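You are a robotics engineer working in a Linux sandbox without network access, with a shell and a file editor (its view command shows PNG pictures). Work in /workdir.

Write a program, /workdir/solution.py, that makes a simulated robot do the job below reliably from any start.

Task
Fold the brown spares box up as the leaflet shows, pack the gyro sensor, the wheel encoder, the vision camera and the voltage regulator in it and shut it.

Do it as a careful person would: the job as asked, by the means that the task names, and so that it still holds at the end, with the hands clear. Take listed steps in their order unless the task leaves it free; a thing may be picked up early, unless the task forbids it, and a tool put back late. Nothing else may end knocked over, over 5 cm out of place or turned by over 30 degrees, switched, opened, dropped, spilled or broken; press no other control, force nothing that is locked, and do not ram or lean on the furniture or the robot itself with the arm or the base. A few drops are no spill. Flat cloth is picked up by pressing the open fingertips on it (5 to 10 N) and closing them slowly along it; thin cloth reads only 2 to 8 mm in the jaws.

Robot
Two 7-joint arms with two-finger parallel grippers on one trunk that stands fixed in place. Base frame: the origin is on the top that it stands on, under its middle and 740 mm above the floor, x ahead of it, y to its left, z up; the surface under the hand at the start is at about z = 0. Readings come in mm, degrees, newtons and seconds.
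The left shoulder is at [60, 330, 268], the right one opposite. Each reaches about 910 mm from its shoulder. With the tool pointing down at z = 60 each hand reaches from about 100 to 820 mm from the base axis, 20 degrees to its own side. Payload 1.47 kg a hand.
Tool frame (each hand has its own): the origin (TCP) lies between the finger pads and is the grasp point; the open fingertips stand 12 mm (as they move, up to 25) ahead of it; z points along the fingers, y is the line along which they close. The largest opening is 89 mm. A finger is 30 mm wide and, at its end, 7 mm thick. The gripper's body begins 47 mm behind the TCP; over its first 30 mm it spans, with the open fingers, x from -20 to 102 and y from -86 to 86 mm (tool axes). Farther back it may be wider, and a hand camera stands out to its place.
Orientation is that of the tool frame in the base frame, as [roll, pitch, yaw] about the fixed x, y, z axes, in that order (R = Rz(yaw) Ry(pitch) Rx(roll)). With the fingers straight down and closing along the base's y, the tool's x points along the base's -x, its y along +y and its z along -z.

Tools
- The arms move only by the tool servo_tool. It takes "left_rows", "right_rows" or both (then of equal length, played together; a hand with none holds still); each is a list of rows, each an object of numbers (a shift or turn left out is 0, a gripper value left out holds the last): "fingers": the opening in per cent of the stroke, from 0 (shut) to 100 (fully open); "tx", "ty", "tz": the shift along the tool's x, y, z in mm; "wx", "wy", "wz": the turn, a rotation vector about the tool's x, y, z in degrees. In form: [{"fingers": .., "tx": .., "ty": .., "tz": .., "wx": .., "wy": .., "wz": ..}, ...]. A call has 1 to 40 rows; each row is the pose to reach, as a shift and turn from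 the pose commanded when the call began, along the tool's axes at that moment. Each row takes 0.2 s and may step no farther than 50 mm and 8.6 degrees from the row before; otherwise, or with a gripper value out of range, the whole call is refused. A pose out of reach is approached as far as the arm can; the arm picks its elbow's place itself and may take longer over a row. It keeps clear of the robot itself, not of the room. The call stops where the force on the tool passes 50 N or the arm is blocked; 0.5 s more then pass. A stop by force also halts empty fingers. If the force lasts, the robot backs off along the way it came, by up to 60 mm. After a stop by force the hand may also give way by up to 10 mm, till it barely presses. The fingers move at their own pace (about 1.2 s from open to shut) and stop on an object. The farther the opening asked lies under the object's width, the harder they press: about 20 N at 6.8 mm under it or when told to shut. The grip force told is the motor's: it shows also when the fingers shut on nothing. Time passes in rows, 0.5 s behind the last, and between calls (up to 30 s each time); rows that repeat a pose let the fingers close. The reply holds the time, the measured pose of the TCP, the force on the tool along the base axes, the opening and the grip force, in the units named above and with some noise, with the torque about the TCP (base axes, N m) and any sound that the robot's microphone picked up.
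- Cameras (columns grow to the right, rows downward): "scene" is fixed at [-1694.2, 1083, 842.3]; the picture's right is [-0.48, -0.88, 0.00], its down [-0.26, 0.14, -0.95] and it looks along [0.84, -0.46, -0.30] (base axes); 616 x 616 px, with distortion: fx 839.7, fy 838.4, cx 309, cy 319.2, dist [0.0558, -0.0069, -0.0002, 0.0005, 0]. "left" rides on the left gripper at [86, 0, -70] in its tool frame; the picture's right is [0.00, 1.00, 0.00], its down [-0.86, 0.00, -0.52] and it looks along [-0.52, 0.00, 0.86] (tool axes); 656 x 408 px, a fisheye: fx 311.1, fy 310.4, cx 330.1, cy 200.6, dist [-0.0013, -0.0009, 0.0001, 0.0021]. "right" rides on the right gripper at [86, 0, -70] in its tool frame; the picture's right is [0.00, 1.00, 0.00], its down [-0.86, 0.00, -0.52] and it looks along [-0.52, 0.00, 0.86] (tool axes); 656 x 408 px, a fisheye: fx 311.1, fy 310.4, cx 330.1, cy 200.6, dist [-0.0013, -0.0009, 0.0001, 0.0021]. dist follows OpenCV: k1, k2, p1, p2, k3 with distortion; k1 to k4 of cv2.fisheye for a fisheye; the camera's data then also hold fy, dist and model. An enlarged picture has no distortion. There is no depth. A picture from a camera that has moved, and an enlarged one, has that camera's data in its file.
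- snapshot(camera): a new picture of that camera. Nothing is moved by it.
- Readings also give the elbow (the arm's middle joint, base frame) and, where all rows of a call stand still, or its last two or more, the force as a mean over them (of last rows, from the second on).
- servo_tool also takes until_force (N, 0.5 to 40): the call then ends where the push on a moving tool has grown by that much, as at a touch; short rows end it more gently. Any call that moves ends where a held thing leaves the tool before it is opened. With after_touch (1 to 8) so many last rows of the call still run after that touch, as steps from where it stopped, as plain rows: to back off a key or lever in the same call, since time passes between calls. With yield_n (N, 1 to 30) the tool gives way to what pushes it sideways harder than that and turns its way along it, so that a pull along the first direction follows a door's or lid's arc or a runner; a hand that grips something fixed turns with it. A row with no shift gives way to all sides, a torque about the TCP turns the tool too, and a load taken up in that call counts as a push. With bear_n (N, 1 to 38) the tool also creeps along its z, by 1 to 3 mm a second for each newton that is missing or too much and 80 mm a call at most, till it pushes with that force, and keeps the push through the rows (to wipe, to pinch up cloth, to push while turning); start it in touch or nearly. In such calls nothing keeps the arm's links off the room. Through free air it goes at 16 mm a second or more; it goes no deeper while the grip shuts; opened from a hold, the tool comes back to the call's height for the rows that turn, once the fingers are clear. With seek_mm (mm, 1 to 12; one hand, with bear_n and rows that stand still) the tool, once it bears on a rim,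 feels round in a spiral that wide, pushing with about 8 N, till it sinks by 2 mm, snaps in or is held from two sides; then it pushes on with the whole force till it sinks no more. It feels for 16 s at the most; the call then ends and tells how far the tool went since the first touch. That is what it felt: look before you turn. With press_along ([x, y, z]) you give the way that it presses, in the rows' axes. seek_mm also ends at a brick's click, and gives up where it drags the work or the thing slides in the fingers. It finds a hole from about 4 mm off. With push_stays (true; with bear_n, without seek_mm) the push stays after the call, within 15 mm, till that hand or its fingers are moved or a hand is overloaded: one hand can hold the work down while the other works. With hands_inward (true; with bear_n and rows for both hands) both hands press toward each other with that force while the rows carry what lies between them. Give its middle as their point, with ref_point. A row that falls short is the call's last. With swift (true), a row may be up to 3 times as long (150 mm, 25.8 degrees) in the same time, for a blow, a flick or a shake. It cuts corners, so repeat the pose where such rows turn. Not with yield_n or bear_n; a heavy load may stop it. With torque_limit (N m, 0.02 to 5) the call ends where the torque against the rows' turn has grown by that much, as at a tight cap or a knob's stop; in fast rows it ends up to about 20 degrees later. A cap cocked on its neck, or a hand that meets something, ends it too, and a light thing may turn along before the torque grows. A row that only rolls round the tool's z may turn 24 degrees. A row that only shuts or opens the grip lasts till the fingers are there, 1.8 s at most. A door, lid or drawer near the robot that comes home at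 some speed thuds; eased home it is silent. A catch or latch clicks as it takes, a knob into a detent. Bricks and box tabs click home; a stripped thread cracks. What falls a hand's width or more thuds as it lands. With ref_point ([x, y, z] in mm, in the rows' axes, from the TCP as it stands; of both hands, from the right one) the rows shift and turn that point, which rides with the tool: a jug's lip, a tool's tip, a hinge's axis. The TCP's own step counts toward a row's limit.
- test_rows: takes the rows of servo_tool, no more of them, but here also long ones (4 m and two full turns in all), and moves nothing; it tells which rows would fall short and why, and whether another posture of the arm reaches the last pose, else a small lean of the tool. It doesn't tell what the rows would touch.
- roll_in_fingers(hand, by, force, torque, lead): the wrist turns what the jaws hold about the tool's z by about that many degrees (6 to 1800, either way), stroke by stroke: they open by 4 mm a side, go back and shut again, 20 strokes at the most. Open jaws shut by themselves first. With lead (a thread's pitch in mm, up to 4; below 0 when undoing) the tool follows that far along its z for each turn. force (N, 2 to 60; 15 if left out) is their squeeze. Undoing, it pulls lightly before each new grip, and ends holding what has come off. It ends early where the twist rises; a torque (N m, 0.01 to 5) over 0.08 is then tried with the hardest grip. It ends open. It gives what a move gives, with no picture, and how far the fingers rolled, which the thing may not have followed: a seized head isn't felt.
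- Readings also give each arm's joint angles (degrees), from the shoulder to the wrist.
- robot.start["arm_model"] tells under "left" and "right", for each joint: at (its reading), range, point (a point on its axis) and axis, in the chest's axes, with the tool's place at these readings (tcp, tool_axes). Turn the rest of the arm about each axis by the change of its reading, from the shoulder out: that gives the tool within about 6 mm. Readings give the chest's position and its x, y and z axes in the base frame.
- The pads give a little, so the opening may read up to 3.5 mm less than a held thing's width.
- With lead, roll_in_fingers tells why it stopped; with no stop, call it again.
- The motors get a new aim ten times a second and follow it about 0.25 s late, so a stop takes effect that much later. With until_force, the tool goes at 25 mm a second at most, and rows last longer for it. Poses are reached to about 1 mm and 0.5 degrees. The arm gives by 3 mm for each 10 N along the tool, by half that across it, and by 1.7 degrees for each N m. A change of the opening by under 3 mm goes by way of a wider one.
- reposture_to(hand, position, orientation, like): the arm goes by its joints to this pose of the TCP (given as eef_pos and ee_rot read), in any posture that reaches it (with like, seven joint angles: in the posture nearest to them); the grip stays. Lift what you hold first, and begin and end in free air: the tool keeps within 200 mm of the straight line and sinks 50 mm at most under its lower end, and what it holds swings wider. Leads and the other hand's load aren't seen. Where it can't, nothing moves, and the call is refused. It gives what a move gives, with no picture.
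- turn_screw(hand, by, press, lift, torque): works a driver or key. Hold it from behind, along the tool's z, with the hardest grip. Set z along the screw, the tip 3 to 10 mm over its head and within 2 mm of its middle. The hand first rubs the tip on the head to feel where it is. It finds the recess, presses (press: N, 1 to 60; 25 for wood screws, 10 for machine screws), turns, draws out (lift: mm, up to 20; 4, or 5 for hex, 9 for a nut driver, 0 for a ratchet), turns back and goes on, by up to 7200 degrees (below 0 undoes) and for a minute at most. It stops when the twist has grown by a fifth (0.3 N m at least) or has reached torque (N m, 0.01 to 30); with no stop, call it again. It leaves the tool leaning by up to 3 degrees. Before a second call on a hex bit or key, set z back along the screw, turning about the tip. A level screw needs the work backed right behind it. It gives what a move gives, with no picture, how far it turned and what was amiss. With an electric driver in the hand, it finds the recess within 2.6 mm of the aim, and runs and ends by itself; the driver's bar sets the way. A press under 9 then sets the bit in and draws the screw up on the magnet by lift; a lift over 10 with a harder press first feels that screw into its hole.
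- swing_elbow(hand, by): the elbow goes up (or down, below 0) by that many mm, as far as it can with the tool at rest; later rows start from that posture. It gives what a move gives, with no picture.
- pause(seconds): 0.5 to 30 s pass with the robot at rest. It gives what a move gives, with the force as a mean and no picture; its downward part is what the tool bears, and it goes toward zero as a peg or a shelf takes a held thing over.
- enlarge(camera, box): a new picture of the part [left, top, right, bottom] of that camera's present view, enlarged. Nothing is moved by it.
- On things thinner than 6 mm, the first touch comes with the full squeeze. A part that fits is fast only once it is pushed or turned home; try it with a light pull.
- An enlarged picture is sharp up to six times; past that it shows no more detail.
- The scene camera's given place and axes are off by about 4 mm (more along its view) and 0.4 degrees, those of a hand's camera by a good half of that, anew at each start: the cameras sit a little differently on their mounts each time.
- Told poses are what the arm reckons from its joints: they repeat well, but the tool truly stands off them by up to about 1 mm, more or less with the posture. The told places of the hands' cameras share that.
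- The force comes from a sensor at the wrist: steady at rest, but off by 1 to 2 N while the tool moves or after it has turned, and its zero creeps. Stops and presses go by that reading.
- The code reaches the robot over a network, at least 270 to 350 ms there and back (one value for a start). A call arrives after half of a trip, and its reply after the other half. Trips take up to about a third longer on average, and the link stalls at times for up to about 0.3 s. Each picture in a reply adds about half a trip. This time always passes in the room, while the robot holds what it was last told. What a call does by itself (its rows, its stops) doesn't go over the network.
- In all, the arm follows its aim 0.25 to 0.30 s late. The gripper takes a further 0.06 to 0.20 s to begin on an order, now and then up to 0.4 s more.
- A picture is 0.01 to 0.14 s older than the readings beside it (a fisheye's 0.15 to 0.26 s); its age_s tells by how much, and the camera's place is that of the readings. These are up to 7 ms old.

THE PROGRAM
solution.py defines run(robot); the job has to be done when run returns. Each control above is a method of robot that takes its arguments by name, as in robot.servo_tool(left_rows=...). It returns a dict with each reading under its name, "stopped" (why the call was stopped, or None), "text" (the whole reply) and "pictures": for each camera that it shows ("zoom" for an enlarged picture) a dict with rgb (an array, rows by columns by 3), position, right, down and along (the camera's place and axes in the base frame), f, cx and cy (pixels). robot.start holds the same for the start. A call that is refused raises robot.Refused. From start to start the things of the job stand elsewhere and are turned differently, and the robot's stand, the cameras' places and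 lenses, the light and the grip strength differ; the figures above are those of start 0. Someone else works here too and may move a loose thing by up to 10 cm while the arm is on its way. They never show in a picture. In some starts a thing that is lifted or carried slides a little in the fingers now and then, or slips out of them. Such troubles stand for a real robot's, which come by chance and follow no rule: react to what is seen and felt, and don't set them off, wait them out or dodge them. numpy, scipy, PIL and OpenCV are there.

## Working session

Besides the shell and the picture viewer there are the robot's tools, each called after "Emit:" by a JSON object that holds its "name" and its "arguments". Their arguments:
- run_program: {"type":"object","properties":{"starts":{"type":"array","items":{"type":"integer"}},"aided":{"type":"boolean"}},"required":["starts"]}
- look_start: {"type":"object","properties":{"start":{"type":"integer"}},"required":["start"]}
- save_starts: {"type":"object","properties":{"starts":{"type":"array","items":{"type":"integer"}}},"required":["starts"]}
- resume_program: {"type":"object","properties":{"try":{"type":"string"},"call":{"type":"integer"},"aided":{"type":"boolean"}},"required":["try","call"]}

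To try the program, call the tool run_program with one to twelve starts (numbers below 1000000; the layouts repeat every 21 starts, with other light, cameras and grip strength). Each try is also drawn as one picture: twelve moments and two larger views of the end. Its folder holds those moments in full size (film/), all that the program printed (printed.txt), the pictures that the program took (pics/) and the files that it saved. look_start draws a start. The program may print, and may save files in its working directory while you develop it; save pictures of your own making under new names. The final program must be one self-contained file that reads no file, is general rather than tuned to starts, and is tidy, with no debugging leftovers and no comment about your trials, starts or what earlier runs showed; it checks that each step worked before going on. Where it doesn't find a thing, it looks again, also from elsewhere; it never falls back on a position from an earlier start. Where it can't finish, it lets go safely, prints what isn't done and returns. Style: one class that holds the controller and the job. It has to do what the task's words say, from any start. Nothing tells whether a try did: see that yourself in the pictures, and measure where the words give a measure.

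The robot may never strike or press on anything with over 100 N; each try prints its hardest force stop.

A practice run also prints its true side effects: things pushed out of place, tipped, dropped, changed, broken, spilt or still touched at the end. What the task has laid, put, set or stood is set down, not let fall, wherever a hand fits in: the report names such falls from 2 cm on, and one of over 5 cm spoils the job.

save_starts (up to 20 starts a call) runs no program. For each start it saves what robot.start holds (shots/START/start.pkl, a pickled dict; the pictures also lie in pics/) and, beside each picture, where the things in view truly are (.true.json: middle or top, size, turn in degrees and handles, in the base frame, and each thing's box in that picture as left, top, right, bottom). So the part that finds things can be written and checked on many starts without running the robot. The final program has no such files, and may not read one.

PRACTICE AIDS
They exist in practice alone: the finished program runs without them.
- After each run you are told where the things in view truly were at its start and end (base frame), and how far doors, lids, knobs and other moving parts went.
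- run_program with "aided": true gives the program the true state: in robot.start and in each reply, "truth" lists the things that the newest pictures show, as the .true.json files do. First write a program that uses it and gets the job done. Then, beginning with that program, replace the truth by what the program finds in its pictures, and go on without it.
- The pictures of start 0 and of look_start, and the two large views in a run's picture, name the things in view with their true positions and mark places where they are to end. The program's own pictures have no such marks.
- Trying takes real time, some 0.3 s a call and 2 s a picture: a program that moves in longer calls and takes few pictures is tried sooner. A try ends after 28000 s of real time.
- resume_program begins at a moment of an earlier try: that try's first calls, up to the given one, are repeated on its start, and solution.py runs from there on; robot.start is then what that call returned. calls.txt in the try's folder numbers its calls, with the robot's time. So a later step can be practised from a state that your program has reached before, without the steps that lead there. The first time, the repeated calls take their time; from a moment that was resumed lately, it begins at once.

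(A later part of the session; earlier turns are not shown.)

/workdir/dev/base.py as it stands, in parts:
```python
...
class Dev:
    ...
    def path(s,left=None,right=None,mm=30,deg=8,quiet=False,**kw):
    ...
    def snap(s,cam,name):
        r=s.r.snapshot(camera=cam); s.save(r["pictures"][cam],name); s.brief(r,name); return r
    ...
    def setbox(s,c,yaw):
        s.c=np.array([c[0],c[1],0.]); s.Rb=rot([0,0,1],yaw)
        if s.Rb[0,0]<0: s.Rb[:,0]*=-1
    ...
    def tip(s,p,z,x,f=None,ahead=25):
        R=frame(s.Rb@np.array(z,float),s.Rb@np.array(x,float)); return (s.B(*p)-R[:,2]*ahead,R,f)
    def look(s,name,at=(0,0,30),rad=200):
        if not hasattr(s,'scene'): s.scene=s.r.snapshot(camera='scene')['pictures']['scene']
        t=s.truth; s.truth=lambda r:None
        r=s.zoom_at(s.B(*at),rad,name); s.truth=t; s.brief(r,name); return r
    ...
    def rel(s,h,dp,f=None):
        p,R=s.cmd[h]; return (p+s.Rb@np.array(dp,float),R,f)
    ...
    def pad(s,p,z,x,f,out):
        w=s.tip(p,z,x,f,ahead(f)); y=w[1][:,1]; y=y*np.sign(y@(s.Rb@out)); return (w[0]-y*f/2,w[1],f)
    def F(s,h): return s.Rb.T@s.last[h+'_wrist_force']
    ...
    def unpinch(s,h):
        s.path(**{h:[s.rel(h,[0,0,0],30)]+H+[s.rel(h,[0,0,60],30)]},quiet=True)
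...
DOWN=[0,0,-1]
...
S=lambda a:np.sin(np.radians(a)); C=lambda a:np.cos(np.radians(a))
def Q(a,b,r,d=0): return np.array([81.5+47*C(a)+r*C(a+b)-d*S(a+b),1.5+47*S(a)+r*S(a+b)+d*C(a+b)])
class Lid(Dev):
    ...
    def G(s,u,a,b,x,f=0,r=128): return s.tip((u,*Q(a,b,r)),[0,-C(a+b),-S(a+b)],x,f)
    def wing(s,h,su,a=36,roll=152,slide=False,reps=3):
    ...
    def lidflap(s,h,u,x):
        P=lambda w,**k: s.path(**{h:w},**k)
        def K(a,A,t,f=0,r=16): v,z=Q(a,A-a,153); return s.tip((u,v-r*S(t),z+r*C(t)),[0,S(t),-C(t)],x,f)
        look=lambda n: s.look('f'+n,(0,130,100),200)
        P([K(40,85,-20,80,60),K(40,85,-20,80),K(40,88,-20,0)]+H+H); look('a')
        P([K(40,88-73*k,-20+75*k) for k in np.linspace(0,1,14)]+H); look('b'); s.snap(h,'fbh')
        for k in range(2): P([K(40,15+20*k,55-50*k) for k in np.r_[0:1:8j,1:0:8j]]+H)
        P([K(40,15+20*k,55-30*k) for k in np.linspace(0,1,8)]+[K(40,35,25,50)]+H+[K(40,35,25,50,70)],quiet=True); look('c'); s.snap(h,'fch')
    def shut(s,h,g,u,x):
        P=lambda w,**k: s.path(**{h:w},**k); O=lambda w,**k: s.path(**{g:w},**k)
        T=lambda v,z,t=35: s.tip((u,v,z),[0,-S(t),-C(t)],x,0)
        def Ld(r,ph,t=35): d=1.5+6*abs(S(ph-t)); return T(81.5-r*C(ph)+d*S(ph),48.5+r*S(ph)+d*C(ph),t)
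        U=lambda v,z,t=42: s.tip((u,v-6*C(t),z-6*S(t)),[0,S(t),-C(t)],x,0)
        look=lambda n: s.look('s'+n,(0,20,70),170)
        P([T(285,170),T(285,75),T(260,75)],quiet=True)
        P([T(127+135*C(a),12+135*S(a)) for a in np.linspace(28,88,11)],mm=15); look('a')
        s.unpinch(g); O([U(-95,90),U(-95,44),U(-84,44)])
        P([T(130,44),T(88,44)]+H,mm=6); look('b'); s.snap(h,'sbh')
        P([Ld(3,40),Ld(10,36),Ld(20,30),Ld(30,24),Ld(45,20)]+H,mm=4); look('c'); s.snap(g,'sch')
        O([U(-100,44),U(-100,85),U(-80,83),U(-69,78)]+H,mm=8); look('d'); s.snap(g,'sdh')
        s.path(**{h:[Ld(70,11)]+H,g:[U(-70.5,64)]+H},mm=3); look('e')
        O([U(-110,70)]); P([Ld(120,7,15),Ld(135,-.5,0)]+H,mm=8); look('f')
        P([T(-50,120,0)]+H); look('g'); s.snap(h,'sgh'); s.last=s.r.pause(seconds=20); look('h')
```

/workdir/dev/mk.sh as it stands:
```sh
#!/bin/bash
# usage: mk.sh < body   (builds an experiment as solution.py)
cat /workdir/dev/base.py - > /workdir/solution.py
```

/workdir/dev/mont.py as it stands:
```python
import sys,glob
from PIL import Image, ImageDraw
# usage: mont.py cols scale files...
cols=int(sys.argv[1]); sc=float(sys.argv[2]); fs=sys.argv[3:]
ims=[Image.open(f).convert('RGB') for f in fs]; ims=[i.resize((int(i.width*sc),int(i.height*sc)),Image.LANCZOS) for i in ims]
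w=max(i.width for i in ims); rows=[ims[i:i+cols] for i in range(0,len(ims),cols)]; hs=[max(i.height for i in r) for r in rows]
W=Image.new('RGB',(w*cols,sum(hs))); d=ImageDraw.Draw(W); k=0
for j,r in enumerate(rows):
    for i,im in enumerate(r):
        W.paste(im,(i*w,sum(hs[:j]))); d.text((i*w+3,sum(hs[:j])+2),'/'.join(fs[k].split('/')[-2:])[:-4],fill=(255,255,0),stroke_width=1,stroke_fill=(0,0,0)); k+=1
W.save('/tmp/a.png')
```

View /tmp/a.png

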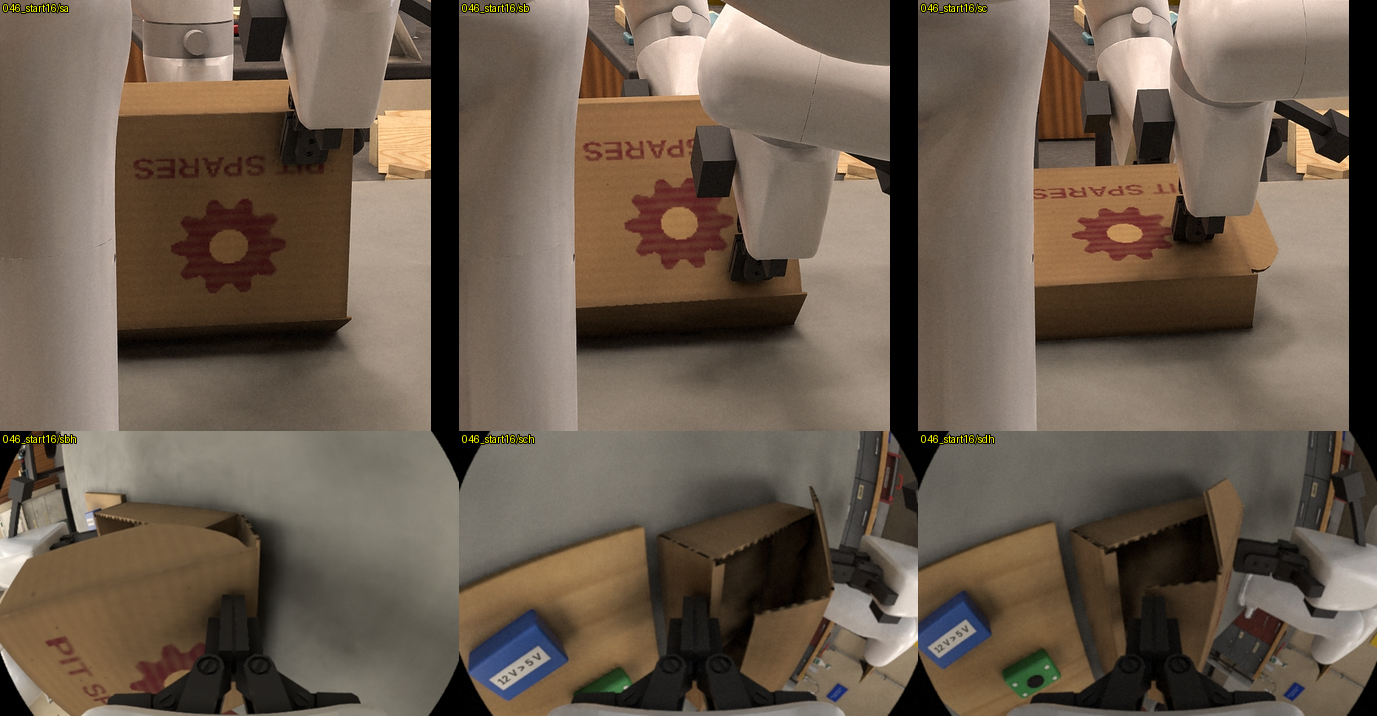

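```bash
cd /workdir
python - <<'EOF'
s=open('dev/base.py').read()
a=s.index("        P([T(285,170)"); b=s.index("        O([U(-100,44)")
s=s[:a]+'''        if not skip:
            P([T(285,170),T(285,75),T(260,75)],quiet=True)
            P([T(127+135*C(a),12+135*S(a)) for a in np.linspace(28,88,11)],mm=15); look('a')
        P([T(138,100),T(138,8),T(112,8),T(100,20),T(92,32),T(87,36)]+H,mm=8); look('a2'); s.snap(h,'sa2h')
        P([T(92,32),T(100,20),T(112,12)],quiet=True)
        s.unpinch(g); O([U(-95,90),U(-95,44),U(-83,44)])
        P([T(100,20),T(92,32),T(87,38)]+H,mm=6); look('b'); s.snap(h,'sbh')
        P([Ld(3,40),Ld(10,36)]+H,mm=3); look('b2'); s.snap(h,'sb2h')
        P([Ld(20,30),Ld(30,24),Ld(45,20)]+H,mm=4); look('c'); s.snap(g,'sch')
'''+s[b:].replace("        O([U(-100,44)","        if s.F(h)[2]>12 or s.seen['brown spares box left lid wing']<70: return\n        O([U(-100,44)")
s=s.replace("def shut(s,h,g,u,x)","def shut(s,h,g,u,x,skip=False)")
open('dev/base.py','w').write(s)
EOF
dev/mk.sh <<'EOF'
def run(robot):
    d=s=Lid(robot); x=[1,0,0]; d.setbox([206,4],180)
    d.shut('right','left',55,x,True)
EOF
```

```text
(no output)
```

Emit:
{"name": "resume_program", "arguments": {"try": "046_start16", "call": 198, "aided": true}}

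```text
start 16: the program crashed; ended at 490 s after 14 calls; force stops 1, the hardest at 57 N; side effects: spares box front is still touched; spares box back is still touched; picture: runs/047_start16/film.png
truly, at the start (base frame, mm): brown spares box middle [165.0, -144.0, 2.0], turned -167.0 degrees; gyro sensor middle [47.0, 162.0, 17.0], turned -100.0 degrees; brown spares box inside top [165.0, -146.0, 3.0], turned -167.0 degrees; wheel encoder middle [119.0, 192.0, 17.0], turned -93.0 degrees; vision camera middle [191.0, 162.0, 18.0], turned -86.0 degrees; voltage regulator middle [263.0, 198.0, 17.0], turned -79.0 degrees; leaflet middle [527.0, -124.0, 133.0], turned -82.0 degrees; brown spares box left front ear middle [253.0, -13.0, 2.0], turned to -0.0 degrees (shut 90.0, open 0.0); brown spares box left side middle [277.0, -118.0, 2.0], turned to 0.0 degrees (shut 90.0, open 0.0); brown spares box left back ear middle [301.0, -220.0, 2.0], turned to 0.0 degrees (shut 90.0, open 0.0); brown spares box front wall middle [141.0, -41.0, 2.0], turned to -0.0 degrees (shut 90.0, open 0.0); brown spares box wall top middle [135.0, -15.0, 2.0], turned to -0.0 degrees (shut 90.0, open 0.0); brown spares box inner wall middle [129.0, 11.0, 2.0], turned to 0.0 degrees (shut 90.0, open 0.0); spares board middle [155.0, 180.0, 5.0], turned -90.0 degrees
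truly, at the end (base frame, mm): brown spares box middle [208.0, 12.0, 20.0], turned -180.0 degrees; brown spares box inside top [208.0, 11.0, 22.0], turned -180.0 degrees; wheel encoder middle [119.0, 192.0, 17.0], turned -93.0 degrees; vision camera middle [191.0, 162.0, 18.0], turned -86.0 degrees; voltage regulator middle [263.0, 198.0, 17.0], turned -79.0 degrees; brown spares box left back ear middle [274.0, -53.0, 59.0], turned to 103.6 degrees (shut 90.0, open 0.0); brown spares box left front ear middle [270.0, 94.0, 25.0], turned to 90.0 degrees (shut 90.0, open 0.0); brown spares box back wall middle [208.0, -62.0, 62.0], turned to 91.0 degrees (shut 90.0, open 0.0); brown spares box wall top middle [208.0, 98.0, 49.0], turned to 83.1 degrees (shut 90.0, open 0.0); brown spares box front wall middle [208.0, 97.0, 25.0], turned to 90.5 degrees (shut 90.0, open 0.0); brown spares box inner wall middle [208.0, 90.0, 27.0], turned to 96.0 degrees (shut 90.0, open 0.0); brown spares box left side middle [300.0, 18.0, 43.0], turned to 89.7 degrees (shut 90.0, open 0.0); brown spares box left lid wing middle [298.0, 20.0, 115.0], turned to 80.6 degrees (shut 90.0, open 0.0); brown spares box lid middle [208.0, 7.0, 128.0], turned to 40.9 degrees (shut 90.0, open 0.0); brown spares box lid flap middle [208.0, 86.0, 162.0], turned to 67.2 degrees (shut 90.0, open 0.0); brown spares box right back ear middle [143.0, -53.0, 59.0], turned to 103.6 degrees (shut 90.0, open 0.0)
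truly, parts that move: brown spares box left front ear turns from 90 (shut) to 0 (open) degrees: -0 at the start, -0 to 90.9 on the way, 90 at the end; brown spares box left side turns from 90 (shut) to 0 (open) degrees: 0 at the start, 0 to 89.9 on the way, 89.7 at the end; brown spares box left back ear turns from 90 (shut) to 0 (open) degrees: 0 at the start, 0 to 104 on the way, 103.6 at the end; brown spares box front wall turns from 90 (shut) to 0 (open) degrees: -0 at the start, -0 to 90.6 on the way, 90.5 at the end; brown spares box wall top turns from 90 (shut) to 0 (open) degrees: -0 at the start, -0 to 83.4 on the way, 83.1 at the end; brown spares box inner wall turns from 90 (shut) to 0 (open) degrees: 0 at the start, 0 to 97.2 on the way, 96 at the end; brown spares box lid flap turns from 90 (shut) to 0 (open) degrees: 66 at the start, 65.9 to 67.2 on the way, 67.2 at the end; brown spares box right side turns from 90 (shut) to 0 (open) degrees: 89.9 at the start, 89.9 to 89.9 on the way, 89.9 at the end
 469 r tip [53.9 88.1 34.9] F [ 0.8  4.4 -2.9] w 0.0 q 101,-33,-68,176,36,-3,-5
  T sa2 box [207.0, 4.0, 6.0] y-180.0 t2 WT=83 IW=97 FW=90 LBE=90 BW=89 LFE=90 L=29 LLW=81 LS=90
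  T sa2h box [207.0, 4.0, 6.0] y-180.0 t2 RBE=90
 478 l tip [ 55.1 -87.3  39.7] F [-0.  -0.5  0.2] w 0.0 q 96,-42,-77,179,28,-3,-11
 481 r tip [55.2 87.6 37.8] F [ 0.   3.4 -0.1] w 0.0 q 99,-33,-66,176,36,-2,-5
  T sb box [207.0, 3.0, 9.0] y-179.0 t5 BW=87 L=45 LF=67
  T sbh box [207.0, 3.0, 9.0] y-179.0 t5
 486 r tip [55.  79.2 54. ] F [-0.2 15.9  2.2] w 0.0 q 91,-32,-55,175,36,2,0
  T sb2 box [207.0, 4.0, 18.0] y-180.0 t12 LBE=94 BW=91 L=41 RBE=94
  T sb2h box [207.0, 4.0, 18.0] y-180.0 t12
FAIL t=489.7 stopped in row 8 (right hand): the force on the tool passed its limit at 57 N (the readings are from after the ['stops so far: 1, the hardest at 57 N']
 490 l tip [  56.9 -100.9   38. ] F [-0.2 -5.9  0. ] w 0.0 q 90,-40,-74,179,27,0,-10
 490 r tip [55.7 70.1 58.6] F [0.3 6.  0.7] w 0.0 q 91,-30,-52,174,37,3,3
Traceback (most recent call last):
  File "solution.py", line 300, in run
    d.shut('right','left',55,x,True)
    ~~~~~~^^^^^^^^^^^^^^^^^^^^^^^^^^
  File "solution.py", line 292, in shut
    P([Ld(20,30),Ld(30,24),Ld(45,20)]+H,mm=4); look('c'); s.snap(g,'sch')
    ~^^^^^^^^^^^^^^^^^^^^^^^^^^^^^^^^^^^^^^^^
  File "solution.py", line 279, in <lambda>
    P=lambda w,**k: s.path(**{h:w},**k); O=lambda w,**k: s.path(**{g:w},**k)
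                    ~~~~~~^^^^^^^^^^^^^
  File "solution.py", line 58, in path
    if not s.last['stopped'] or 'limit' in s.last['stopped']: s.show('FAIL'); s.hand('left'); s.hand('right'); raise Exception('%s off by %.1f'%(h,e))
                                                                                                               ^^^^^^^^^^^^^^^^^^^^^^^^^^^^^^^^^^^^^^^
Exception: right off by 30.3
```

```bash
cd /workdir; tail -14 runs/047_start16/calls.txt | head -8
python - <<'EOF'
s=open('dev/base.py').read()
a=s.index("        P([T(138,100)"); b=s.index("        if s.F(h)[2]>12")
s=s[:a]+'''            P([T(138,100),T(138,8),T(112,8),T(100,20),T(92,32),T(87,36)]+H,mm=8); look('a2'); s.snap(h,'sa2h')
            P([T(92,32),T(100,20),T(112,12)],quiet=True)
            s.unpinch(g); O([U(-95,90),U(-95,44),U(-83,44)])
        def K(a,b,r,t=35): return T(*Q(a,b,r,-1.5-6*abs(S(180-a-b-t))),t)
        P([T(135,12),T(135,48),K(50,38,12)]+H,mm=6); look('b0'); s.snap(h,'sbh')
        P([K(60,38,12),K(75,40,13),K(88,42,15)]+H,mm=4); look('b'); s.snap(h,'sbh')
        P([K(91,48,18),K(91,55,22)]+H,mm=2); look('b2'); s.snap(h,'sb2h')
        P([K(90,62,30),K(90,70,45)]+H,mm=4); look('c'); s.snap(g,'sch')
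'''+s[b:]
open('dev/base.py','w').write(s)
EOF
dev/mk.sh <<'EOF'
def run(robot):
    d=s=Lid(robot); x=[1,0,0]; d.setbox([206,4],180)
    d.shut('right','left',55,x,True)
EOF
```

```text
199 468.6 s servo_tool
200 469.0 s snapshot
201 469.5 s enlarge
202 470.3 s snapshot
203 472.2 s servo_tool
204 474.9 s servo_tool
205 477.6 s servo_tool
206 480.8 s servo_tool
```

Emit:
{"name": "resume_program", "arguments": {"try": "047_start16", "call": 205, "aided": true}}

```text
start 16: the program ran to its end; ended at 498 s after 13 calls; force stops 0; side effects: spares box front is still touched; spares box lid is still touched; picture: runs/048_start16/film.png
truly, at the start (base frame, mm): brown spares box middle [165.0, -144.0, 2.0], turned -167.0 degrees; gyro sensor middle [47.0, 162.0, 17.0], turned -100.0 degrees; brown spares box inside top [165.0, -146.0, 3.0], turned -167.0 degrees; wheel encoder middle [119.0, 192.0, 17.0], turned -93.0 degrees; vision camera middle [191.0, 162.0, 18.0], turned -86.0 degrees; voltage regulator middle [263.0, 198.0, 17.0], turned -79.0 degrees; leaflet middle [527.0, -124.0, 133.0], turned -82.0 degrees; brown spares box left front ear middle [253.0, -13.0, 2.0], turned to -0.0 degrees (shut 90.0, open 0.0); brown spares box left side middle [277.0, -118.0, 2.0], turned to 0.0 degrees (shut 90.0, open 0.0); brown spares box left back ear middle [301.0, -220.0, 2.0], turned to 0.0 degrees (shut 90.0, open 0.0); brown spares box front wall middle [141.0, -41.0, 2.0], turned to -0.0 degrees (shut 90.0, open 0.0); brown spares box wall top middle [135.0, -15.0, 2.0], turned to -0.0 degrees (shut 90.0, open 0.0); brown spares box inner wall middle [129.0, 11.0, 2.0], turned to 0.0 degrees (shut 90.0, open 0.0); spares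 board middle [155.0, 180.0, 5.0], turned -90.0 degrees
truly, at the end (base frame, mm): brown spares box middle [208.0, 18.0, 1.0], turned 180.0 degrees; brown spares box inside top [208.0, 16.0, 3.0], turned 180.0 degrees; vision camera middle [191.0, 162.0, 18.0], turned -86.0 degrees; voltage regulator middle [263.0, 198.0, 17.0], turned -79.0 degrees; brown spares box wall top middle [208.0, 95.0, 49.0], turned to 83.1 degrees (shut 90.0, open 0.0); brown spares box front wall middle [208.0, 99.0, 25.0], turned to 90.6 degrees (shut 90.0, open 0.0); brown spares box inner wall middle [208.0, 92.0, 26.0], turned to 96.0 degrees (shut 90.0, open 0.0); brown spares box left back ear middle [287.0, -37.0, 25.0], turned to 151.8 degrees (shut 90.0, open 0.0); brown spares box left lid wing middle [299.0, 5.0, 95.0], turned to 76.8 degrees (shut 90.0, open 0.0); brown spares box lid middle [207.0, -10.0, 105.0], turned to 40.4 degrees (shut 90.0, open 0.0); brown spares box back wall middle [207.0, -63.0, 25.0], turned to 92.5 degrees (shut 90.0, open 0.0); brown spares box left side middle [300.0, 17.0, 25.0], turned to 88.9 degrees (shut 90.0, open 0.0); brown spares box lid flap middle [208.0, 60.0, 154.0], turned to 67.2 degrees (shut 90.0, open 0.0); spares board middle [155.0, 180.0, 5.0], turned -90.0 degrees; brown spares box right back ear middle [128.0, -37.0, 25.0], turned to 151.7 degrees (shut 90.0, open 0.0); brown spares box right lid wing middle [120.0, 6.0, 95.0], turned to 88.1 degrees (shut 90.0, open 0.0)
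truly, parts that move: brown spares box left front ear turns from 90 (shut) to 0 (open) degrees: -0 at the start, -0 to 90.9 on the way, 90.9 at the end; brown spares box left side turns from 90 (shut) to 0 (open) degrees: 0 at the start, 0 to 89.9 on the way, 88.9 at the end; brown spares box left back ear turns from 90 (shut) to 0 (open) degrees: 0 at the start, 0 to 151.8 on the way, 151.8 at the end; brown spares box front wall turns from 90 (shut) to 0 (open) degrees: -0 at the start, -0 to 90.6 on the way, 90.6 at the end; brown spares box wall top turns from 90 (shut) to 0 (open) degrees: -0 at the start, -0 to 83.4 on the way, 83.1 at the end; brown spares box inner wall turns from 90 (shut) to 0 (open) degrees: 0 at the start, 0 to 97.2 on the way, 96 at the end; brown spares box lid flap turns from 90 (shut) to 0 (open) degrees: 66 at the start, 65.9 to 67.2 on the way, 67.2 at the end; brown spares box right side turns from 90 (shut) to 0 (open) degrees: 89.9 at the start, 89.9 to 89.9 on the way, 89.9 at the end
 482 r tip [ 55.2 119.3  48.9] F [ 0.3 -0.   0.1] w 0.0 q 74,-35,-51,179,30,9,-4
  T sb0 box [206.0, 5.0, 2.0] y-180.0 t0 LFE=90 WT=83 FW=89 IW=96 LLW=81 LBE=88 L=46 BW=47 LS=90 RBE=87
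  T sbh box [206.0, 5.0, 2.0] y-180.0 t0
 488 r tip [55.1 76.8 62. ] F [0.3 2.9 2. ] w 0.0 q 87,-32,-51,175,35,4,1
  T sb box [206.0, 6.0, 2.0] y-180.0 t0 LBE=89 BW=81 L=50 RBE=89 LF=67
  T sbh box [206.0, 6.0, 2.0] y-180.0 t0
 492 r tip [54.9 66.  62. ] F [-0.8  8.5  4.8] w 0.0 q 93,-31,-53,174,37,2,2
  T sb2 box [206.0, 8.0, 2.0] y-180.0 t0 LBE=90 BW=91 L=42
  T sb2h box [206.0, 8.0, 2.0] y-180.0 t0
 497 r tip [55.9 53.3 63.1] F [ 0.3 42.9 20.3] w 0.0 q 97,-28,-53,172,39,2,4
  T sc box [208.0, 18.0, 1.0] y180.0 t0 LFE=91 LBE=151 LLW=77 L=40 BW=92
  T sch box [208.0, 18.0, 1.0] y180.0 t0 RBE=152 RLW=88
```

```bash
cd /workdir
dev/mk.sh <<'EOF'
def run(robot):
    d=s=Lid(robot); x=[1,0,0]; d.setbox([206,4],180)
    P=lambda w,**k: d.path(right=w,quiet=True,**k); G=lambda a,b,f=0,r=120: d.G(50,a,b,x,f,r)
    P([G(20,70,12,140),G(5,85,12,130),G(2,88,12)]+H,mm=8); P([G(2,88)]+H)
    P([G(4,100)]+H)
    P([G(4+k*96,100-k*98) for k in np.linspace(0,1,14)]+H,mm=8)
    P([G(100-k*64,2+k*52) for k in np.linspace(0,1,8)]+[G(36,54,14)]+H+[G(36,54,14,124)],mm=12)
    d.wing('right',1,slide=True,roll=157); P([d.tip((0,100,245),DOWN,[0,-1,0],70)])
    d.wing('right',-1,a=40,roll=157); P([d.tip((0,100,245),DOWN,[0,-1,0],70)])
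    d.lidflap('right',40,x)
    d.shut('right','left',55,x)
EOF
```

```text
(no output)
```

Emit:
{"name": "resume_program", "arguments": {"try": "041_start16", "call": 140, "aided": true}}

```text
start 16: the program crashed; ended at 502 s after 69 calls; force stops 1, the hardest at 65 N; side effects: spares box lid is still touched; spares box flap is still touched; picture: runs/049_start16/film.png
truly, at the start (base frame, mm): brown spares box middle [165.0, -144.0, 2.0], turned -167.0 degrees; gyro sensor middle [47.0, 162.0, 17.0], turned -100.0 degrees; brown spares box inside top [165.0, -146.0, 3.0], turned -167.0 degrees; wheel encoder middle [119.0, 192.0, 17.0], turned -93.0 degrees; vision camera middle [191.0, 162.0, 18.0], turned -86.0 degrees; voltage regulator middle [263.0, 198.0, 17.0], turned -79.0 degrees; leaflet middle [527.0, -124.0, 133.0], turned -82.0 degrees; brown spares box left front ear middle [253.0, -13.0, 2.0], turned to -0.0 degrees (shut 90.0, open 0.0); brown spares box left side middle [277.0, -118.0, 2.0], turned to 0.0 degrees (shut 90.0, open 0.0); brown spares box left back ear middle [301.0, -220.0, 2.0], turned to 0.0 degrees (shut 90.0, open 0.0); brown spares box front wall middle [141.0, -41.0, 2.0], turned to -0.0 degrees (shut 90.0, open 0.0); brown spares box wall top middle [135.0, -15.0, 2.0], turned to -0.0 degrees (shut 90.0, open 0.0); brown spares box inner wall middle [129.0, 11.0, 2.0], turned to 0.0 degrees (shut 90.0, open 0.0); spares board middle [155.0, 180.0, 5.0], turned -90.0 degrees
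truly, at the end (base frame, mm): brown spares box middle [207.0, 47.0, 2.0], turned -178.0 degrees; gyro sensor middle [46.0, 180.0, 17.0], turned -97.0 degrees; brown spares box inside top [207.0, 46.0, 3.0], turned -178.0 degrees; wheel encoder middle [116.0, 214.0, 17.0], turned -90.0 degrees; vision camera middle [190.0, 187.0, 18.0], turned -84.0 degrees; voltage regulator middle [260.0, 225.0, 17.0], turned -77.0 degrees; brown spares box left lid wing middle [294.0, 48.0, 51.0], turned to 87.6 degrees (shut 90.0, open 0.0); brown spares box lid middle [207.0, 38.0, 68.0], turned to 78.3 degrees (shut 90.0, open 0.0); brown spares box lid flap middle [204.0, 118.0, 69.0], turned to 85.7 degrees (shut 90.0, open 0.0); brown spares box wall top middle [204.0, 126.0, 48.0], turned to 92.8 degrees (shut 90.0, open 0.0); brown spares box left side middle [298.0, 51.0, 25.0], turned to 89.7 degrees (shut 90.0, open 0.0); brown spares box front wall middle [204.0, 129.0, 25.0], turned to 89.4 degrees (shut 90.0, open 0.0); brown spares box inner wall middle [204.0, 122.0, 25.0], turned to 86.3 degrees (shut 90.0, open 0.0); brown spares box left back ear middle [274.0, -29.0, 25.0], turned to 89.4 degrees (shut 90.0, open 0.0); brown spares box back wall middle [209.0, -35.0, 25.0], turned to 87.1 degrees (shut 90.0, open 0.0); spares board middle [153.0, 204.0, 5.0], turned -88.0 degrees
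truly, parts that move: brown spares box left front ear turns from 90 (shut) to 0 (open) degrees: -0 at the start, -0 to 90 on the way, 89.6 at the end; brown spares box left side turns from 90 (shut) to 0 (open) degrees: 0 at the start, 0 to 90 on the way, 89.7 at the end; brown spares box left back ear turns from 90 (shut) to 0 (open) degrees: 0 at the start, 0 to 90.1 on the way, 89.4 at the end; brown spares box front wall turns from 90 (shut) to 0 (open) degrees: -0 at the start, -0 to 90.5 on the way, 89.4 at the end; brown spares box wall top turns from 90 (shut) to 0 (open) degrees: -0 at the start, -0 to 92.8 on the way, 92.8 at the end; brown spares box inner wall turns from 90 (shut) to 0 (open) degrees: 0 at the start, 0 to 97.2 on the way, 86.3 at the end; brown spares box lid flap turns from 90 (shut) to 0 (open) degrees: 1.4 at the start, -50.3 to 118.2 on the way, 85.7 at the end; brown spares box left lid wing turns from 90 (shut) to 0 (open) degrees: 0 at the start, 0 to 149.4 on the way, 87.6 at the end
x [206.0, 5.0, 2.0] y-180.0 t0 LBE=88 L=48 BW=45 RBE=87
  T sbh box [206.0, 5.0, 2.0] y-180.0 t0
 474 r tip [54.  76.6 60.6] F [-0.2  0.6  0.4] w 0.0 q 20,-21,23,169,84,32,-30
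  T sb box [206.0, 5.0, 2.0] y-180.0 t0 BW=78 L=60 LF=68 RBE=89
  T sbh box [206.0, 5.0, 2.0] y-180.0 t0
 479 r tip [53.8 64.7 61.1] F [-0.3  1.5  1. ] w 0.0 q 21,-19,24,167,86,31,-30
  T sb2 box [206.0, 5.0, 2.0] y-180.0 t0 LBE=89 BW=85 L=64
  T sb2h box [206.0, 5.0, 2.0] y-180.0 t0
 484 r tip [53.5 40.7 65.7] F [0.1 0.1 1.2] w 0.0 q 23,-17,27,164,87,28,-28
  T sc box [206.0, 5.0, 2.0] y-180.0 t0 L=71 BW=89
  T sch box [206.0, 5.0, 2.0] y-180.0 t0
 490 l tip [ 55.2 -73.1  73.2] F [ 0.6 -1.3  0.3] w 0.0 q 85,-41,-60,178,28,4,-2
  T sd box [206.0, 4.0, 2.0] y-180.0 t0 LF=85 L=76 BW=85
  T sdh box [206.0, 4.0, 2.0] y-180.0 t0
 494 l tip [ 56.6 -75.8  61.7] F [-0.9 -8.6  8.1] w 0.0 q 90,-41,-67,178,28,1,-5
 494 r tip [55.2 17.2 66.6] F [0.2 8.9 9.3] w 0.0 q 24,-13,29,161,89,25,-27
  T se box [206.0, 5.0, 2.0] y-180.0 t0 LF=92 L=74 IW=96 BW=91
 498 l tip [  54.8 -114.    65.5] F [-0.  -0.1  0.2] w 0.0 q 73,-60,-96,177,-61,23,44
FAIL t=501.6 stopped in row 12 (right hand): the force on the tool passed its limit at 65 N (the readings are from after th ['stops so far: 1, the hardest at 65 N']
 502 l tip [  58.8 -120.3   65.6] F [ 0.2 -1.2  1.1] w 0.0 q 71,-61,-95,177,-61,25,43
 502 r tip [ 56.  -40.7  70. ] F [-2.2  3.   7.7] w 0.0 q 16,2,44,140,1,33,59
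Traceback (most recent call last):
  File "solution.py", line 310, in run
    d.shut('right','left',55,x)
    ~~~~~~^^^^^^^^^^^^^^^^^^^^^
  File "solution.py", line 298, in shut
    O([U(-110,70)]); P([Ld(120,7,15),Ld(135,-.5,0)]+H,mm=8); look('f')
                     ~^^^^^^^^^^^^^^^^^^^^^^^^^^^^^^^^^^^^^
  File "solution.py", line 279, in <lambda>
    P=lambda w,**k: s.path(**{h:w},**k); O=lambda w,**k: s.path(**{g:w},**k)
                    ~~~~~~^^^^^^^^^^^^^
  File "solution.py", line 58, in path
    if not s.last['stopped'] or 'limit' in s.last['stopped']: s.show('FAIL'); s.hand('left'); s.hand('right'); raise Exception('%s off by %.1f'%(h,e))
                                                                                                               ^^^^^^^^^^^^^^^^^^^^^^^^^^^^^^^^^^^^^^^
Exception: right off by 25.7
```

```bash
cd /workdir; python dev/mont.py 2 0.9 runs/049_start16/{sch,sdh}.png; tail -12 runs/049_start16/calls.txt; head -32 runs/049_start16/printed.txt | cut -c1-130
```

```text
198 479.6 s enlarge
199 480.5 s snapshot
200 483.6 s servo_tool
201 484.0 s enlarge
202 484.8 s snapshot
203 489.6 s servo_tool
204 489.9 s enlarge
205 490.8 s snapshot
206 494.5 s servo_tool
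207 494.9 s enlarge
208 498.4 s servo_tool
209 501.6 s servo_tool
 342 r tip [122.3 119.6 147.8] F [-0.6 -0.1 -0.1] w 2.8 q -14,-31,49,145,27,59,15
  T w1a box [206.0, 4.0, 2.0] y180.0 t0 WT=83 IW=97 FW=90 LFE=90 LS=90 RS=90 L=50
 364 r tip [ 53.3 104.5 148.7] F [ 4.  -1.2  0.7] w 4.8 q 23,-32,24,153,15,57,-119
  T wh1 box [206.0, 4.0, 3.0] y-180.0 t1 LLW=149 RFE=90 LF=-50
  T whc1 box [206.0, 4.0, 2.0] y180.0 t0 LF=-27 LLW=87 LBE=88 RBE=87
 383 r tip [-123.9  118.1  151. ] F [0.6 0.1 1.3] w 2.8 q 54,-59,26,165,24,72,-118
  T w-1a box [206.0, 4.0, 2.0] y180.0 t0
 404 r tip [-54.6 103.3 151.2] F [-3.5  0.   1.1] w 4.8 q 10,-67,48,158,44,82,2
  T wh-1 box [206.0, 4.0, 2.0] y179.0 t0 LF=-46 RLW=150
  T whc-1 box [206.0, 4.0, 2.0] y180.0 t0 LF=-27 RLW=88
 418 r tip [ 39.3 128.4 198.3] F [-0.2 -0.4  0.1] w 2.8 q -4,-62,29,160,46,79,1
  T fa box [206.0, 4.0, 2.0] y180.0 t0 LF=-18
 424 r tip [ 39.  252.9  79.4] F [-0.9  0.2  0.9] w 2.8 q -33,-54,96,147,16,76,30
  T fb box [206.0, 4.0, 2.0] y180.0 t0 LF=118 L=25
  T fbh box [206.0, 4.0, 2.0] y180.0 t0
 430 r tip [ 39.  252.5  79.5] F [-0.8  0.   1.2] w 3.2 q -34,-51,96,147,14,75,32
 435 r tip [ 38.9 252.5  79.8] F [-0.8 -0.4  0.6] w 2.8 q -34,-48,96,147,11,74,35
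  T fc box [206.0, 4.0, 2.0] y180.0 t0 LF=66 L=31
  T fch box [206.0, 4.0, 2.0] y180.0 t0
 448 r tip [ 54.5 131.6 145.6] F [0.2 0.3 0. ] w 0.0 q 14,-50,7,172,49,56,-8
  T sa box [206.0, 4.0, 2.0] y180.0 t0 L=60
 456 r tip [53.1 89.7 33.8] F [ 1.   4.7 -3.1] w 0.0 q 20,-14,21,169,91,30,-41
  T sa2 box [207.0, 4.0, 7.0] y-180.0 t2 LBE=89 BW=87 L=32
  T sa2h box [207.0, 4.0, 7.0] y-180.0 t2 RBE=89
 465 l tip [ 56.  -87.5  39.6] F [0.  0.1 0. ] w 0.0 q 96,-42,-78,178,27,-2,-11
 469 r tip [ 53.6 119.6  47.8] F [ 0.3 -0.3  0.1] w 0.0 q 16,-23,18,173,80,36,-36
  T sb0 box [206.0, 5.0, 2.0] y-180.0 t0 LBE=88 L=48 BW=45 RBE=87
  T sbh box [206.0, 5.0, 2.0] y-180.0 t0
 474 r tip [54.  76.6 60.6] F [-0.2  0.6  0.4] w 0.0 q 20,-21,23,169,84,32,-30
  T sb box [206.0, 5.0, 2.0] y-180.0 t0 BW=78 L=60 LF=68 RBE=89
  T sbh box [206.0, 5.0, 2.0] y-180.0 t0
 479 r tip [53.8 64.7 61.1] F [-0.3  1.5  1. ] w 0.0 q 21,-19,24,167,86,31,-30
```

View /tmp/a.png

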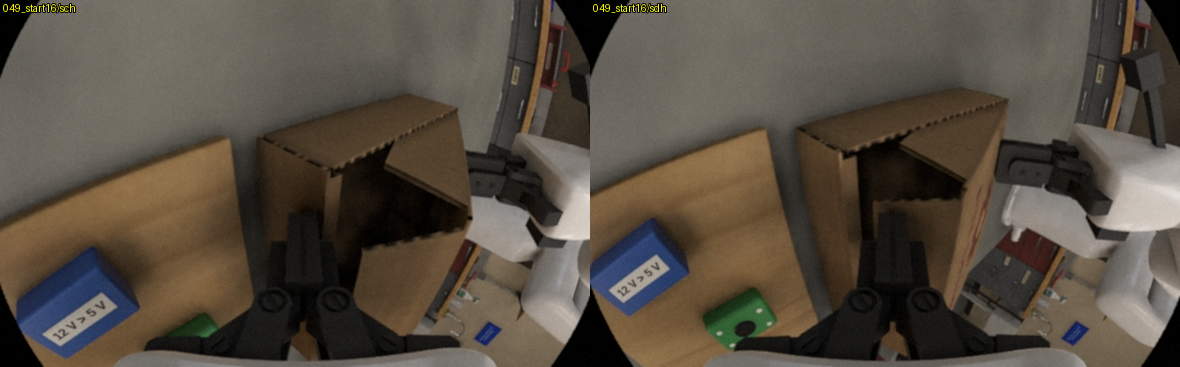

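```bash
cd /workdir
python - <<'EOF'
s=open('dev/base.py').read()
a=s.index("        P([T(135,12)"); b=s.index("        if s.F(h)[2]>12")
s=s[:a]+"        if skip<2:\n"+''.join('    '+l+'\n' for l in s[a:b].splitlines())+'''        O([U(-92,44),U(-92,84),U(-78,83),U(-59,80)]+H,mm=8); look('d'); s.snap(g,'sdh')
        s.path(**{h:[K(89,75,45),K(89,79,45)]+H,g:[U(-61,70),U(-65,62)]+H},mm=3); look('e')
        O([U(-90,66)]); P([K(89,88,45)]+H,mm=2); look('f')
        P([T(40,90)]+H); look('f2')
        O([U(-90,140)]); O([s.tip((100,-220,200),DOWN,x,0)])
        P([T(-50,90,0),T(-50,60,0)]); P([T(-50,44,0)],until_force=10); look('f3')
        P([T(-50,120,0)]+H); look('g'); s.snap(h,'sgh'); s.last=s.r.pause(seconds=20); look('h')
'''
open('dev/base.py','w').write(s)
EOF
dev/mk.sh <<'EOF'
def run(robot):
    d=s=Lid(robot); x=[1,0,0]; d.setbox([206,4],180)
    d.shut('right','left',55,x,2)
EOF
```

```text
(no output)
```

Emit:
{"name": "resume_program", "arguments": {"try": "049_start16", "call": 202, "aided": true}}

```text
start 16: the program crashed; ended at 508 s after 14 calls; force stops 1, the hardest at 57 N; side effects: spares box lid is still touched; picture: runs/050_start16/film.png
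truly, at the start (base frame, mm): brown spares box middle [165.0, -144.0, 2.0], turned -167.0 degrees; gyro sensor middle [47.0, 162.0, 17.0], turned -100.0 degrees; brown spares box inside top [165.0, -146.0, 3.0], turned -167.0 degrees; wheel encoder middle [119.0, 192.0, 17.0], turned -93.0 degrees; vision camera middle [191.0, 162.0, 18.0], turned -86.0 degrees; voltage regulator middle [263.0, 198.0, 17.0], turned -79.0 degrees; leaflet middle [527.0, -124.0, 133.0], turned -82.0 degrees; brown spares box left front ear middle [253.0, -13.0, 2.0], turned to -0.0 degrees (shut 90.0, open 0.0); brown spares box left side middle [277.0, -118.0, 2.0], turned to 0.0 degrees (shut 90.0, open 0.0); brown spares box left back ear middle [301.0, -220.0, 2.0], turned to 0.0 degrees (shut 90.0, open 0.0); brown spares box front wall middle [141.0, -41.0, 2.0], turned to -0.0 degrees (shut 90.0, open 0.0); brown spares box wall top middle [135.0, -15.0, 2.0], turned to -0.0 degrees (shut 90.0, open 0.0); brown spares box inner wall middle [129.0, 11.0, 2.0], turned to 0.0 degrees (shut 90.0, open 0.0); spares board middle [155.0, 180.0, 5.0], turned -90.0 degrees
truly, at the end (base frame, mm): brown spares box middle [213.0, 7.0, 2.0], turned -179.0 degrees; gyro sensor middle [47.0, 162.0, 17.0], turned -100.0 degrees; wheel encoder middle [119.0, 192.0, 17.0], turned -93.0 degrees; vision camera middle [191.0, 162.0, 18.0], turned -86.0 degrees; voltage regulator middle [263.0, 198.0, 17.0], turned -79.0 degrees; brown spares box lid flap middle [212.0, 76.0, 66.0], turned to 88.3 degrees (shut 90.0, open 0.0); brown spares box wall top middle [211.0, 86.0, 48.0], turned to 95.1 degrees (shut 90.0, open 0.0); brown spares box left front ear middle [274.0, 87.0, 25.0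], turned to 89.6 degrees (shut 90.0, open 0.0); brown spares box left lid wing middle [301.0, 5.0, 50.0], turned to 87.7 degrees (shut 90.0, open 0.0); brown spares box lid middle [213.0, -3.0, 67.0], turned to 80.3 degrees (shut 90.0, open 0.0); brown spares box inner wall middle [211.0, 82.0, 25.0], turned to 85.3 degrees (shut 90.0, open 0.0); brown spares box front wall middle [211.0, 89.0, 25.0], turned to 89.4 degrees (shut 90.0, open 0.0); brown spares box left side middle [304.0, 9.0, 25.0], turned to 89.9 degrees (shut 90.0, open 0.0); brown spares box back wall middle [214.0, -76.0, 26.0], turned to 85.9 degrees (shut 90.0, open 0.0); spares board middle [155.0, 180.0, 5.0], turned -90.0 degrees; leaflet middle [541.0, -124.0, 133.0], turned -85.0 degrees
truly, parts that move: brown spares box left front ear turns from 90 (shut) to 0 (open) degrees: -0 at the start, -0 to 90 on the way, 89.6 at the end; brown spares box left side turns from 90 (shut) to 0 (open) degrees: 0 at the start, 0 to 90 on the way, 89.9 at the end; brown spares box left back ear turns from 90 (shut) to 0 (open) degrees: 0 at the start, 0 to 89.5 on the way, 89.3 at the end; brown spares box front wall turns from 90 (shut) to 0 (open) degrees: -0 at the start, -0 to 90.5 on the way, 89.4 at the end; brown spares box wall top turns from 90 (shut) to 0 (open) degrees: -0 at the start, -0 to 95.1 on the way, 95.1 at the end; brown spares box inner wall turns from 90 (shut) to 0 (open) degrees: 0 at the start, 0 to 97.2 on the way, 85.3 at the end; brown spares box lid flap turns from 90 (shut) to 0 (open) degrees: 1.4 at the start, -50.3 to 118.2 on the way, 88.3 at the end; brown spares box left lid wing turns from 90 (shut) to 0 (open) degrees: 0 at the start, 0 to 149.4 on the way, 87.7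 at the end
 489 l tip [ 55.3 -64.2  75.7] F [ 0.3 -3.2  0.3] w 0.0 q 88,-40,-60,178,29,2,0
  T sd box [206.0, 3.0, 2.0] y-180.0 t0 LF=103 LBE=89 LLW=88 L=75 WT=83 BW=85 IW=96 FW=89 LS=90 RBE=89 RS=90
  T sdh box [206.0, 3.0, 2.0] y-180.0 t0 LFE=90
 494 l tip [ 55.1 -69.2  58.2] F [-0.1 -0.9  0.3] w 0.0 q 95,-41,-70,178,29,-2,-4
 494 r tip [55.9 38.6 63.4] F [-0.3  1.9  4.6] w 0.0 q 23,-15,27,164,88,28,-29
  T se box [207.0, -1.0, 2.0] y-180.0 t0 LF=88 L=80
 496 l tip [ 55.1 -94.2  62.2] F [-0.3  0.  -0.1] w 0.0 q 80,-41,-62,180,26,5,-6
 498 r tip [56.4 36.5 62.8] F [-3.9  4.7 18.8] w 0.0 q 23,-15,27,163,90,27,-31
  T sf box [208.0, -1.0, 2.0] y-180.0 t0 L=78 LF=90 BW=88
 501 r tip [54.9 39.8 89.6] F [ 0.2 -0.3  0. ] w 0.0 q 23,-23,26,165,80,32,-19
  T sf2 box [208.0, 0.0, 2.0] y-180.0 t0 LF=88 L=80 BW=86
 504 l tip [ 55.2 -94.  135.6] F [-0.2  0.1  0. ] w 0.0 q 54,-52,-34,178,20,29,10
 506 l tip [  99.2 -220.4  200.5] F [ 0.1 -0.2  0.1] w 0.0 q 33,-42,-8,152,-6,69,29
FAIL t=508.2 stopped in row 6 (right hand): the force on the tool passed its limit at 57 N (the readings are from after the ['stops so far: 1, the hardest at 57 N']
 508 l tip [  99.3 -220.4  200.6] F [ 0.2 -0.3 -0.1] w 0.0 q 33,-42,-8,152,-6,69,29
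 508 r tip [ 59.6 -61.1  84.6] F [-0.8  1.1  4.5] w 0.0 q 3,9,59,132,-11,42,71
Traceback (most recent call last):
  File "solution.py", line 305, in run
    d.shut('right','left',55,x,2)
    ~~~~~~^^^^^^^^^^^^^^^^^^^^^^^
  File "solution.py", line 301, in shut
    P([T(-50,90,0),T(-50,60,0)]); P([T(-50,44,0)],until_force=10); look('f3')
    ~^^^^^^^^^^^^^^^^^^^^^^^^^^^
  File "solution.py", line 279, in <lambda>
    P=lambda w,**k: s.path(**{h:w},**k); O=lambda w,**k: s.path(**{g:w},**k)
                    ~~~~~~^^^^^^^^^^^^^
  File "solution.py", line 58, in path
    if not s.last['stopped'] or 'limit' in s.last['stopped']: s.show('FAIL'); s.hand('left'); s.hand('right'); raise Exception('%s off by %.1f'%(h,e))
                                                                                                               ^^^^^^^^^^^^^^^^^^^^^^^^^^^^^^^^^^^^^^^
Exception: right off by 27.2
```

```bash
cd /workdir; sed -n 188,193p runs/049_start16/calls.txt
python - <<'EOF'
s=open('dev/base.py').read()
a=s.index("        def K(a,b,r,t=35)"); b=s.index("        O([U(-90,140)])")
s=s[:a]+'''        def K(a,b,r,t=35): return s.pad((u,*Q(a,b,r,-1.5-5*max(0,S(180-a-b-t)))),[0,-S(t),-C(t)],x,44,np.array([0,-1.,0]))
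        P([T(135,12),T(150,48),K(50,30,12)]+H+[K(50,38,12)],mm=6); look('b0'); s.snap(h,'sbh')
        P([K(60,38,12),K(75,40,13),K(88,42,15)]+H,mm=4); look('b')
        P([K(91,48,18),K(91,55,22)]+H,mm=2); look('b2')
        P([K(90,62,29),K(90,70,36)]+H,mm=4); look('c'); s.snap(h,'sch')
        O([U(-92,44),U(-92,84),U(-78,83),U(-59,80)]+H,mm=8); look('d'); s.snap(g,'sdh')
        s.path(**{h:[K(90,75,35),K(90,81,34.5)]+H,g:[U(-61,70),U(-64,62)]+H},mm=3); look('e')
        O([U(-90,66)]); P([K(90,91,34)]+H,mm=2); look('f')
        P([s.rel(h,[0,10,40])]+H); look('f2')
'''+s[b:].replace("P([T(-50,90,0),T(-50,60,0)])","P([T(20,110,0),T(-50,110,0),T(-50,90,0)])").replace("(100,-220,200)","(40,-240,200)")
open('dev/base.py','w').write(s)
EOF
dev/mk.sh <<'EOF'
def run(robot):
    d=s=Lid(robot); x=[1,0,0]; d.setbox([206,4],180)
    d.shut('right','left',55,x,1)
EOF
```

```text
188 459.3 s servo_tool
189 461.9 s servo_tool
190 464.6 s servo_tool
191 468.7 s servo_tool
192 469.2 s enlarge
193 470.0 s snapshot
```

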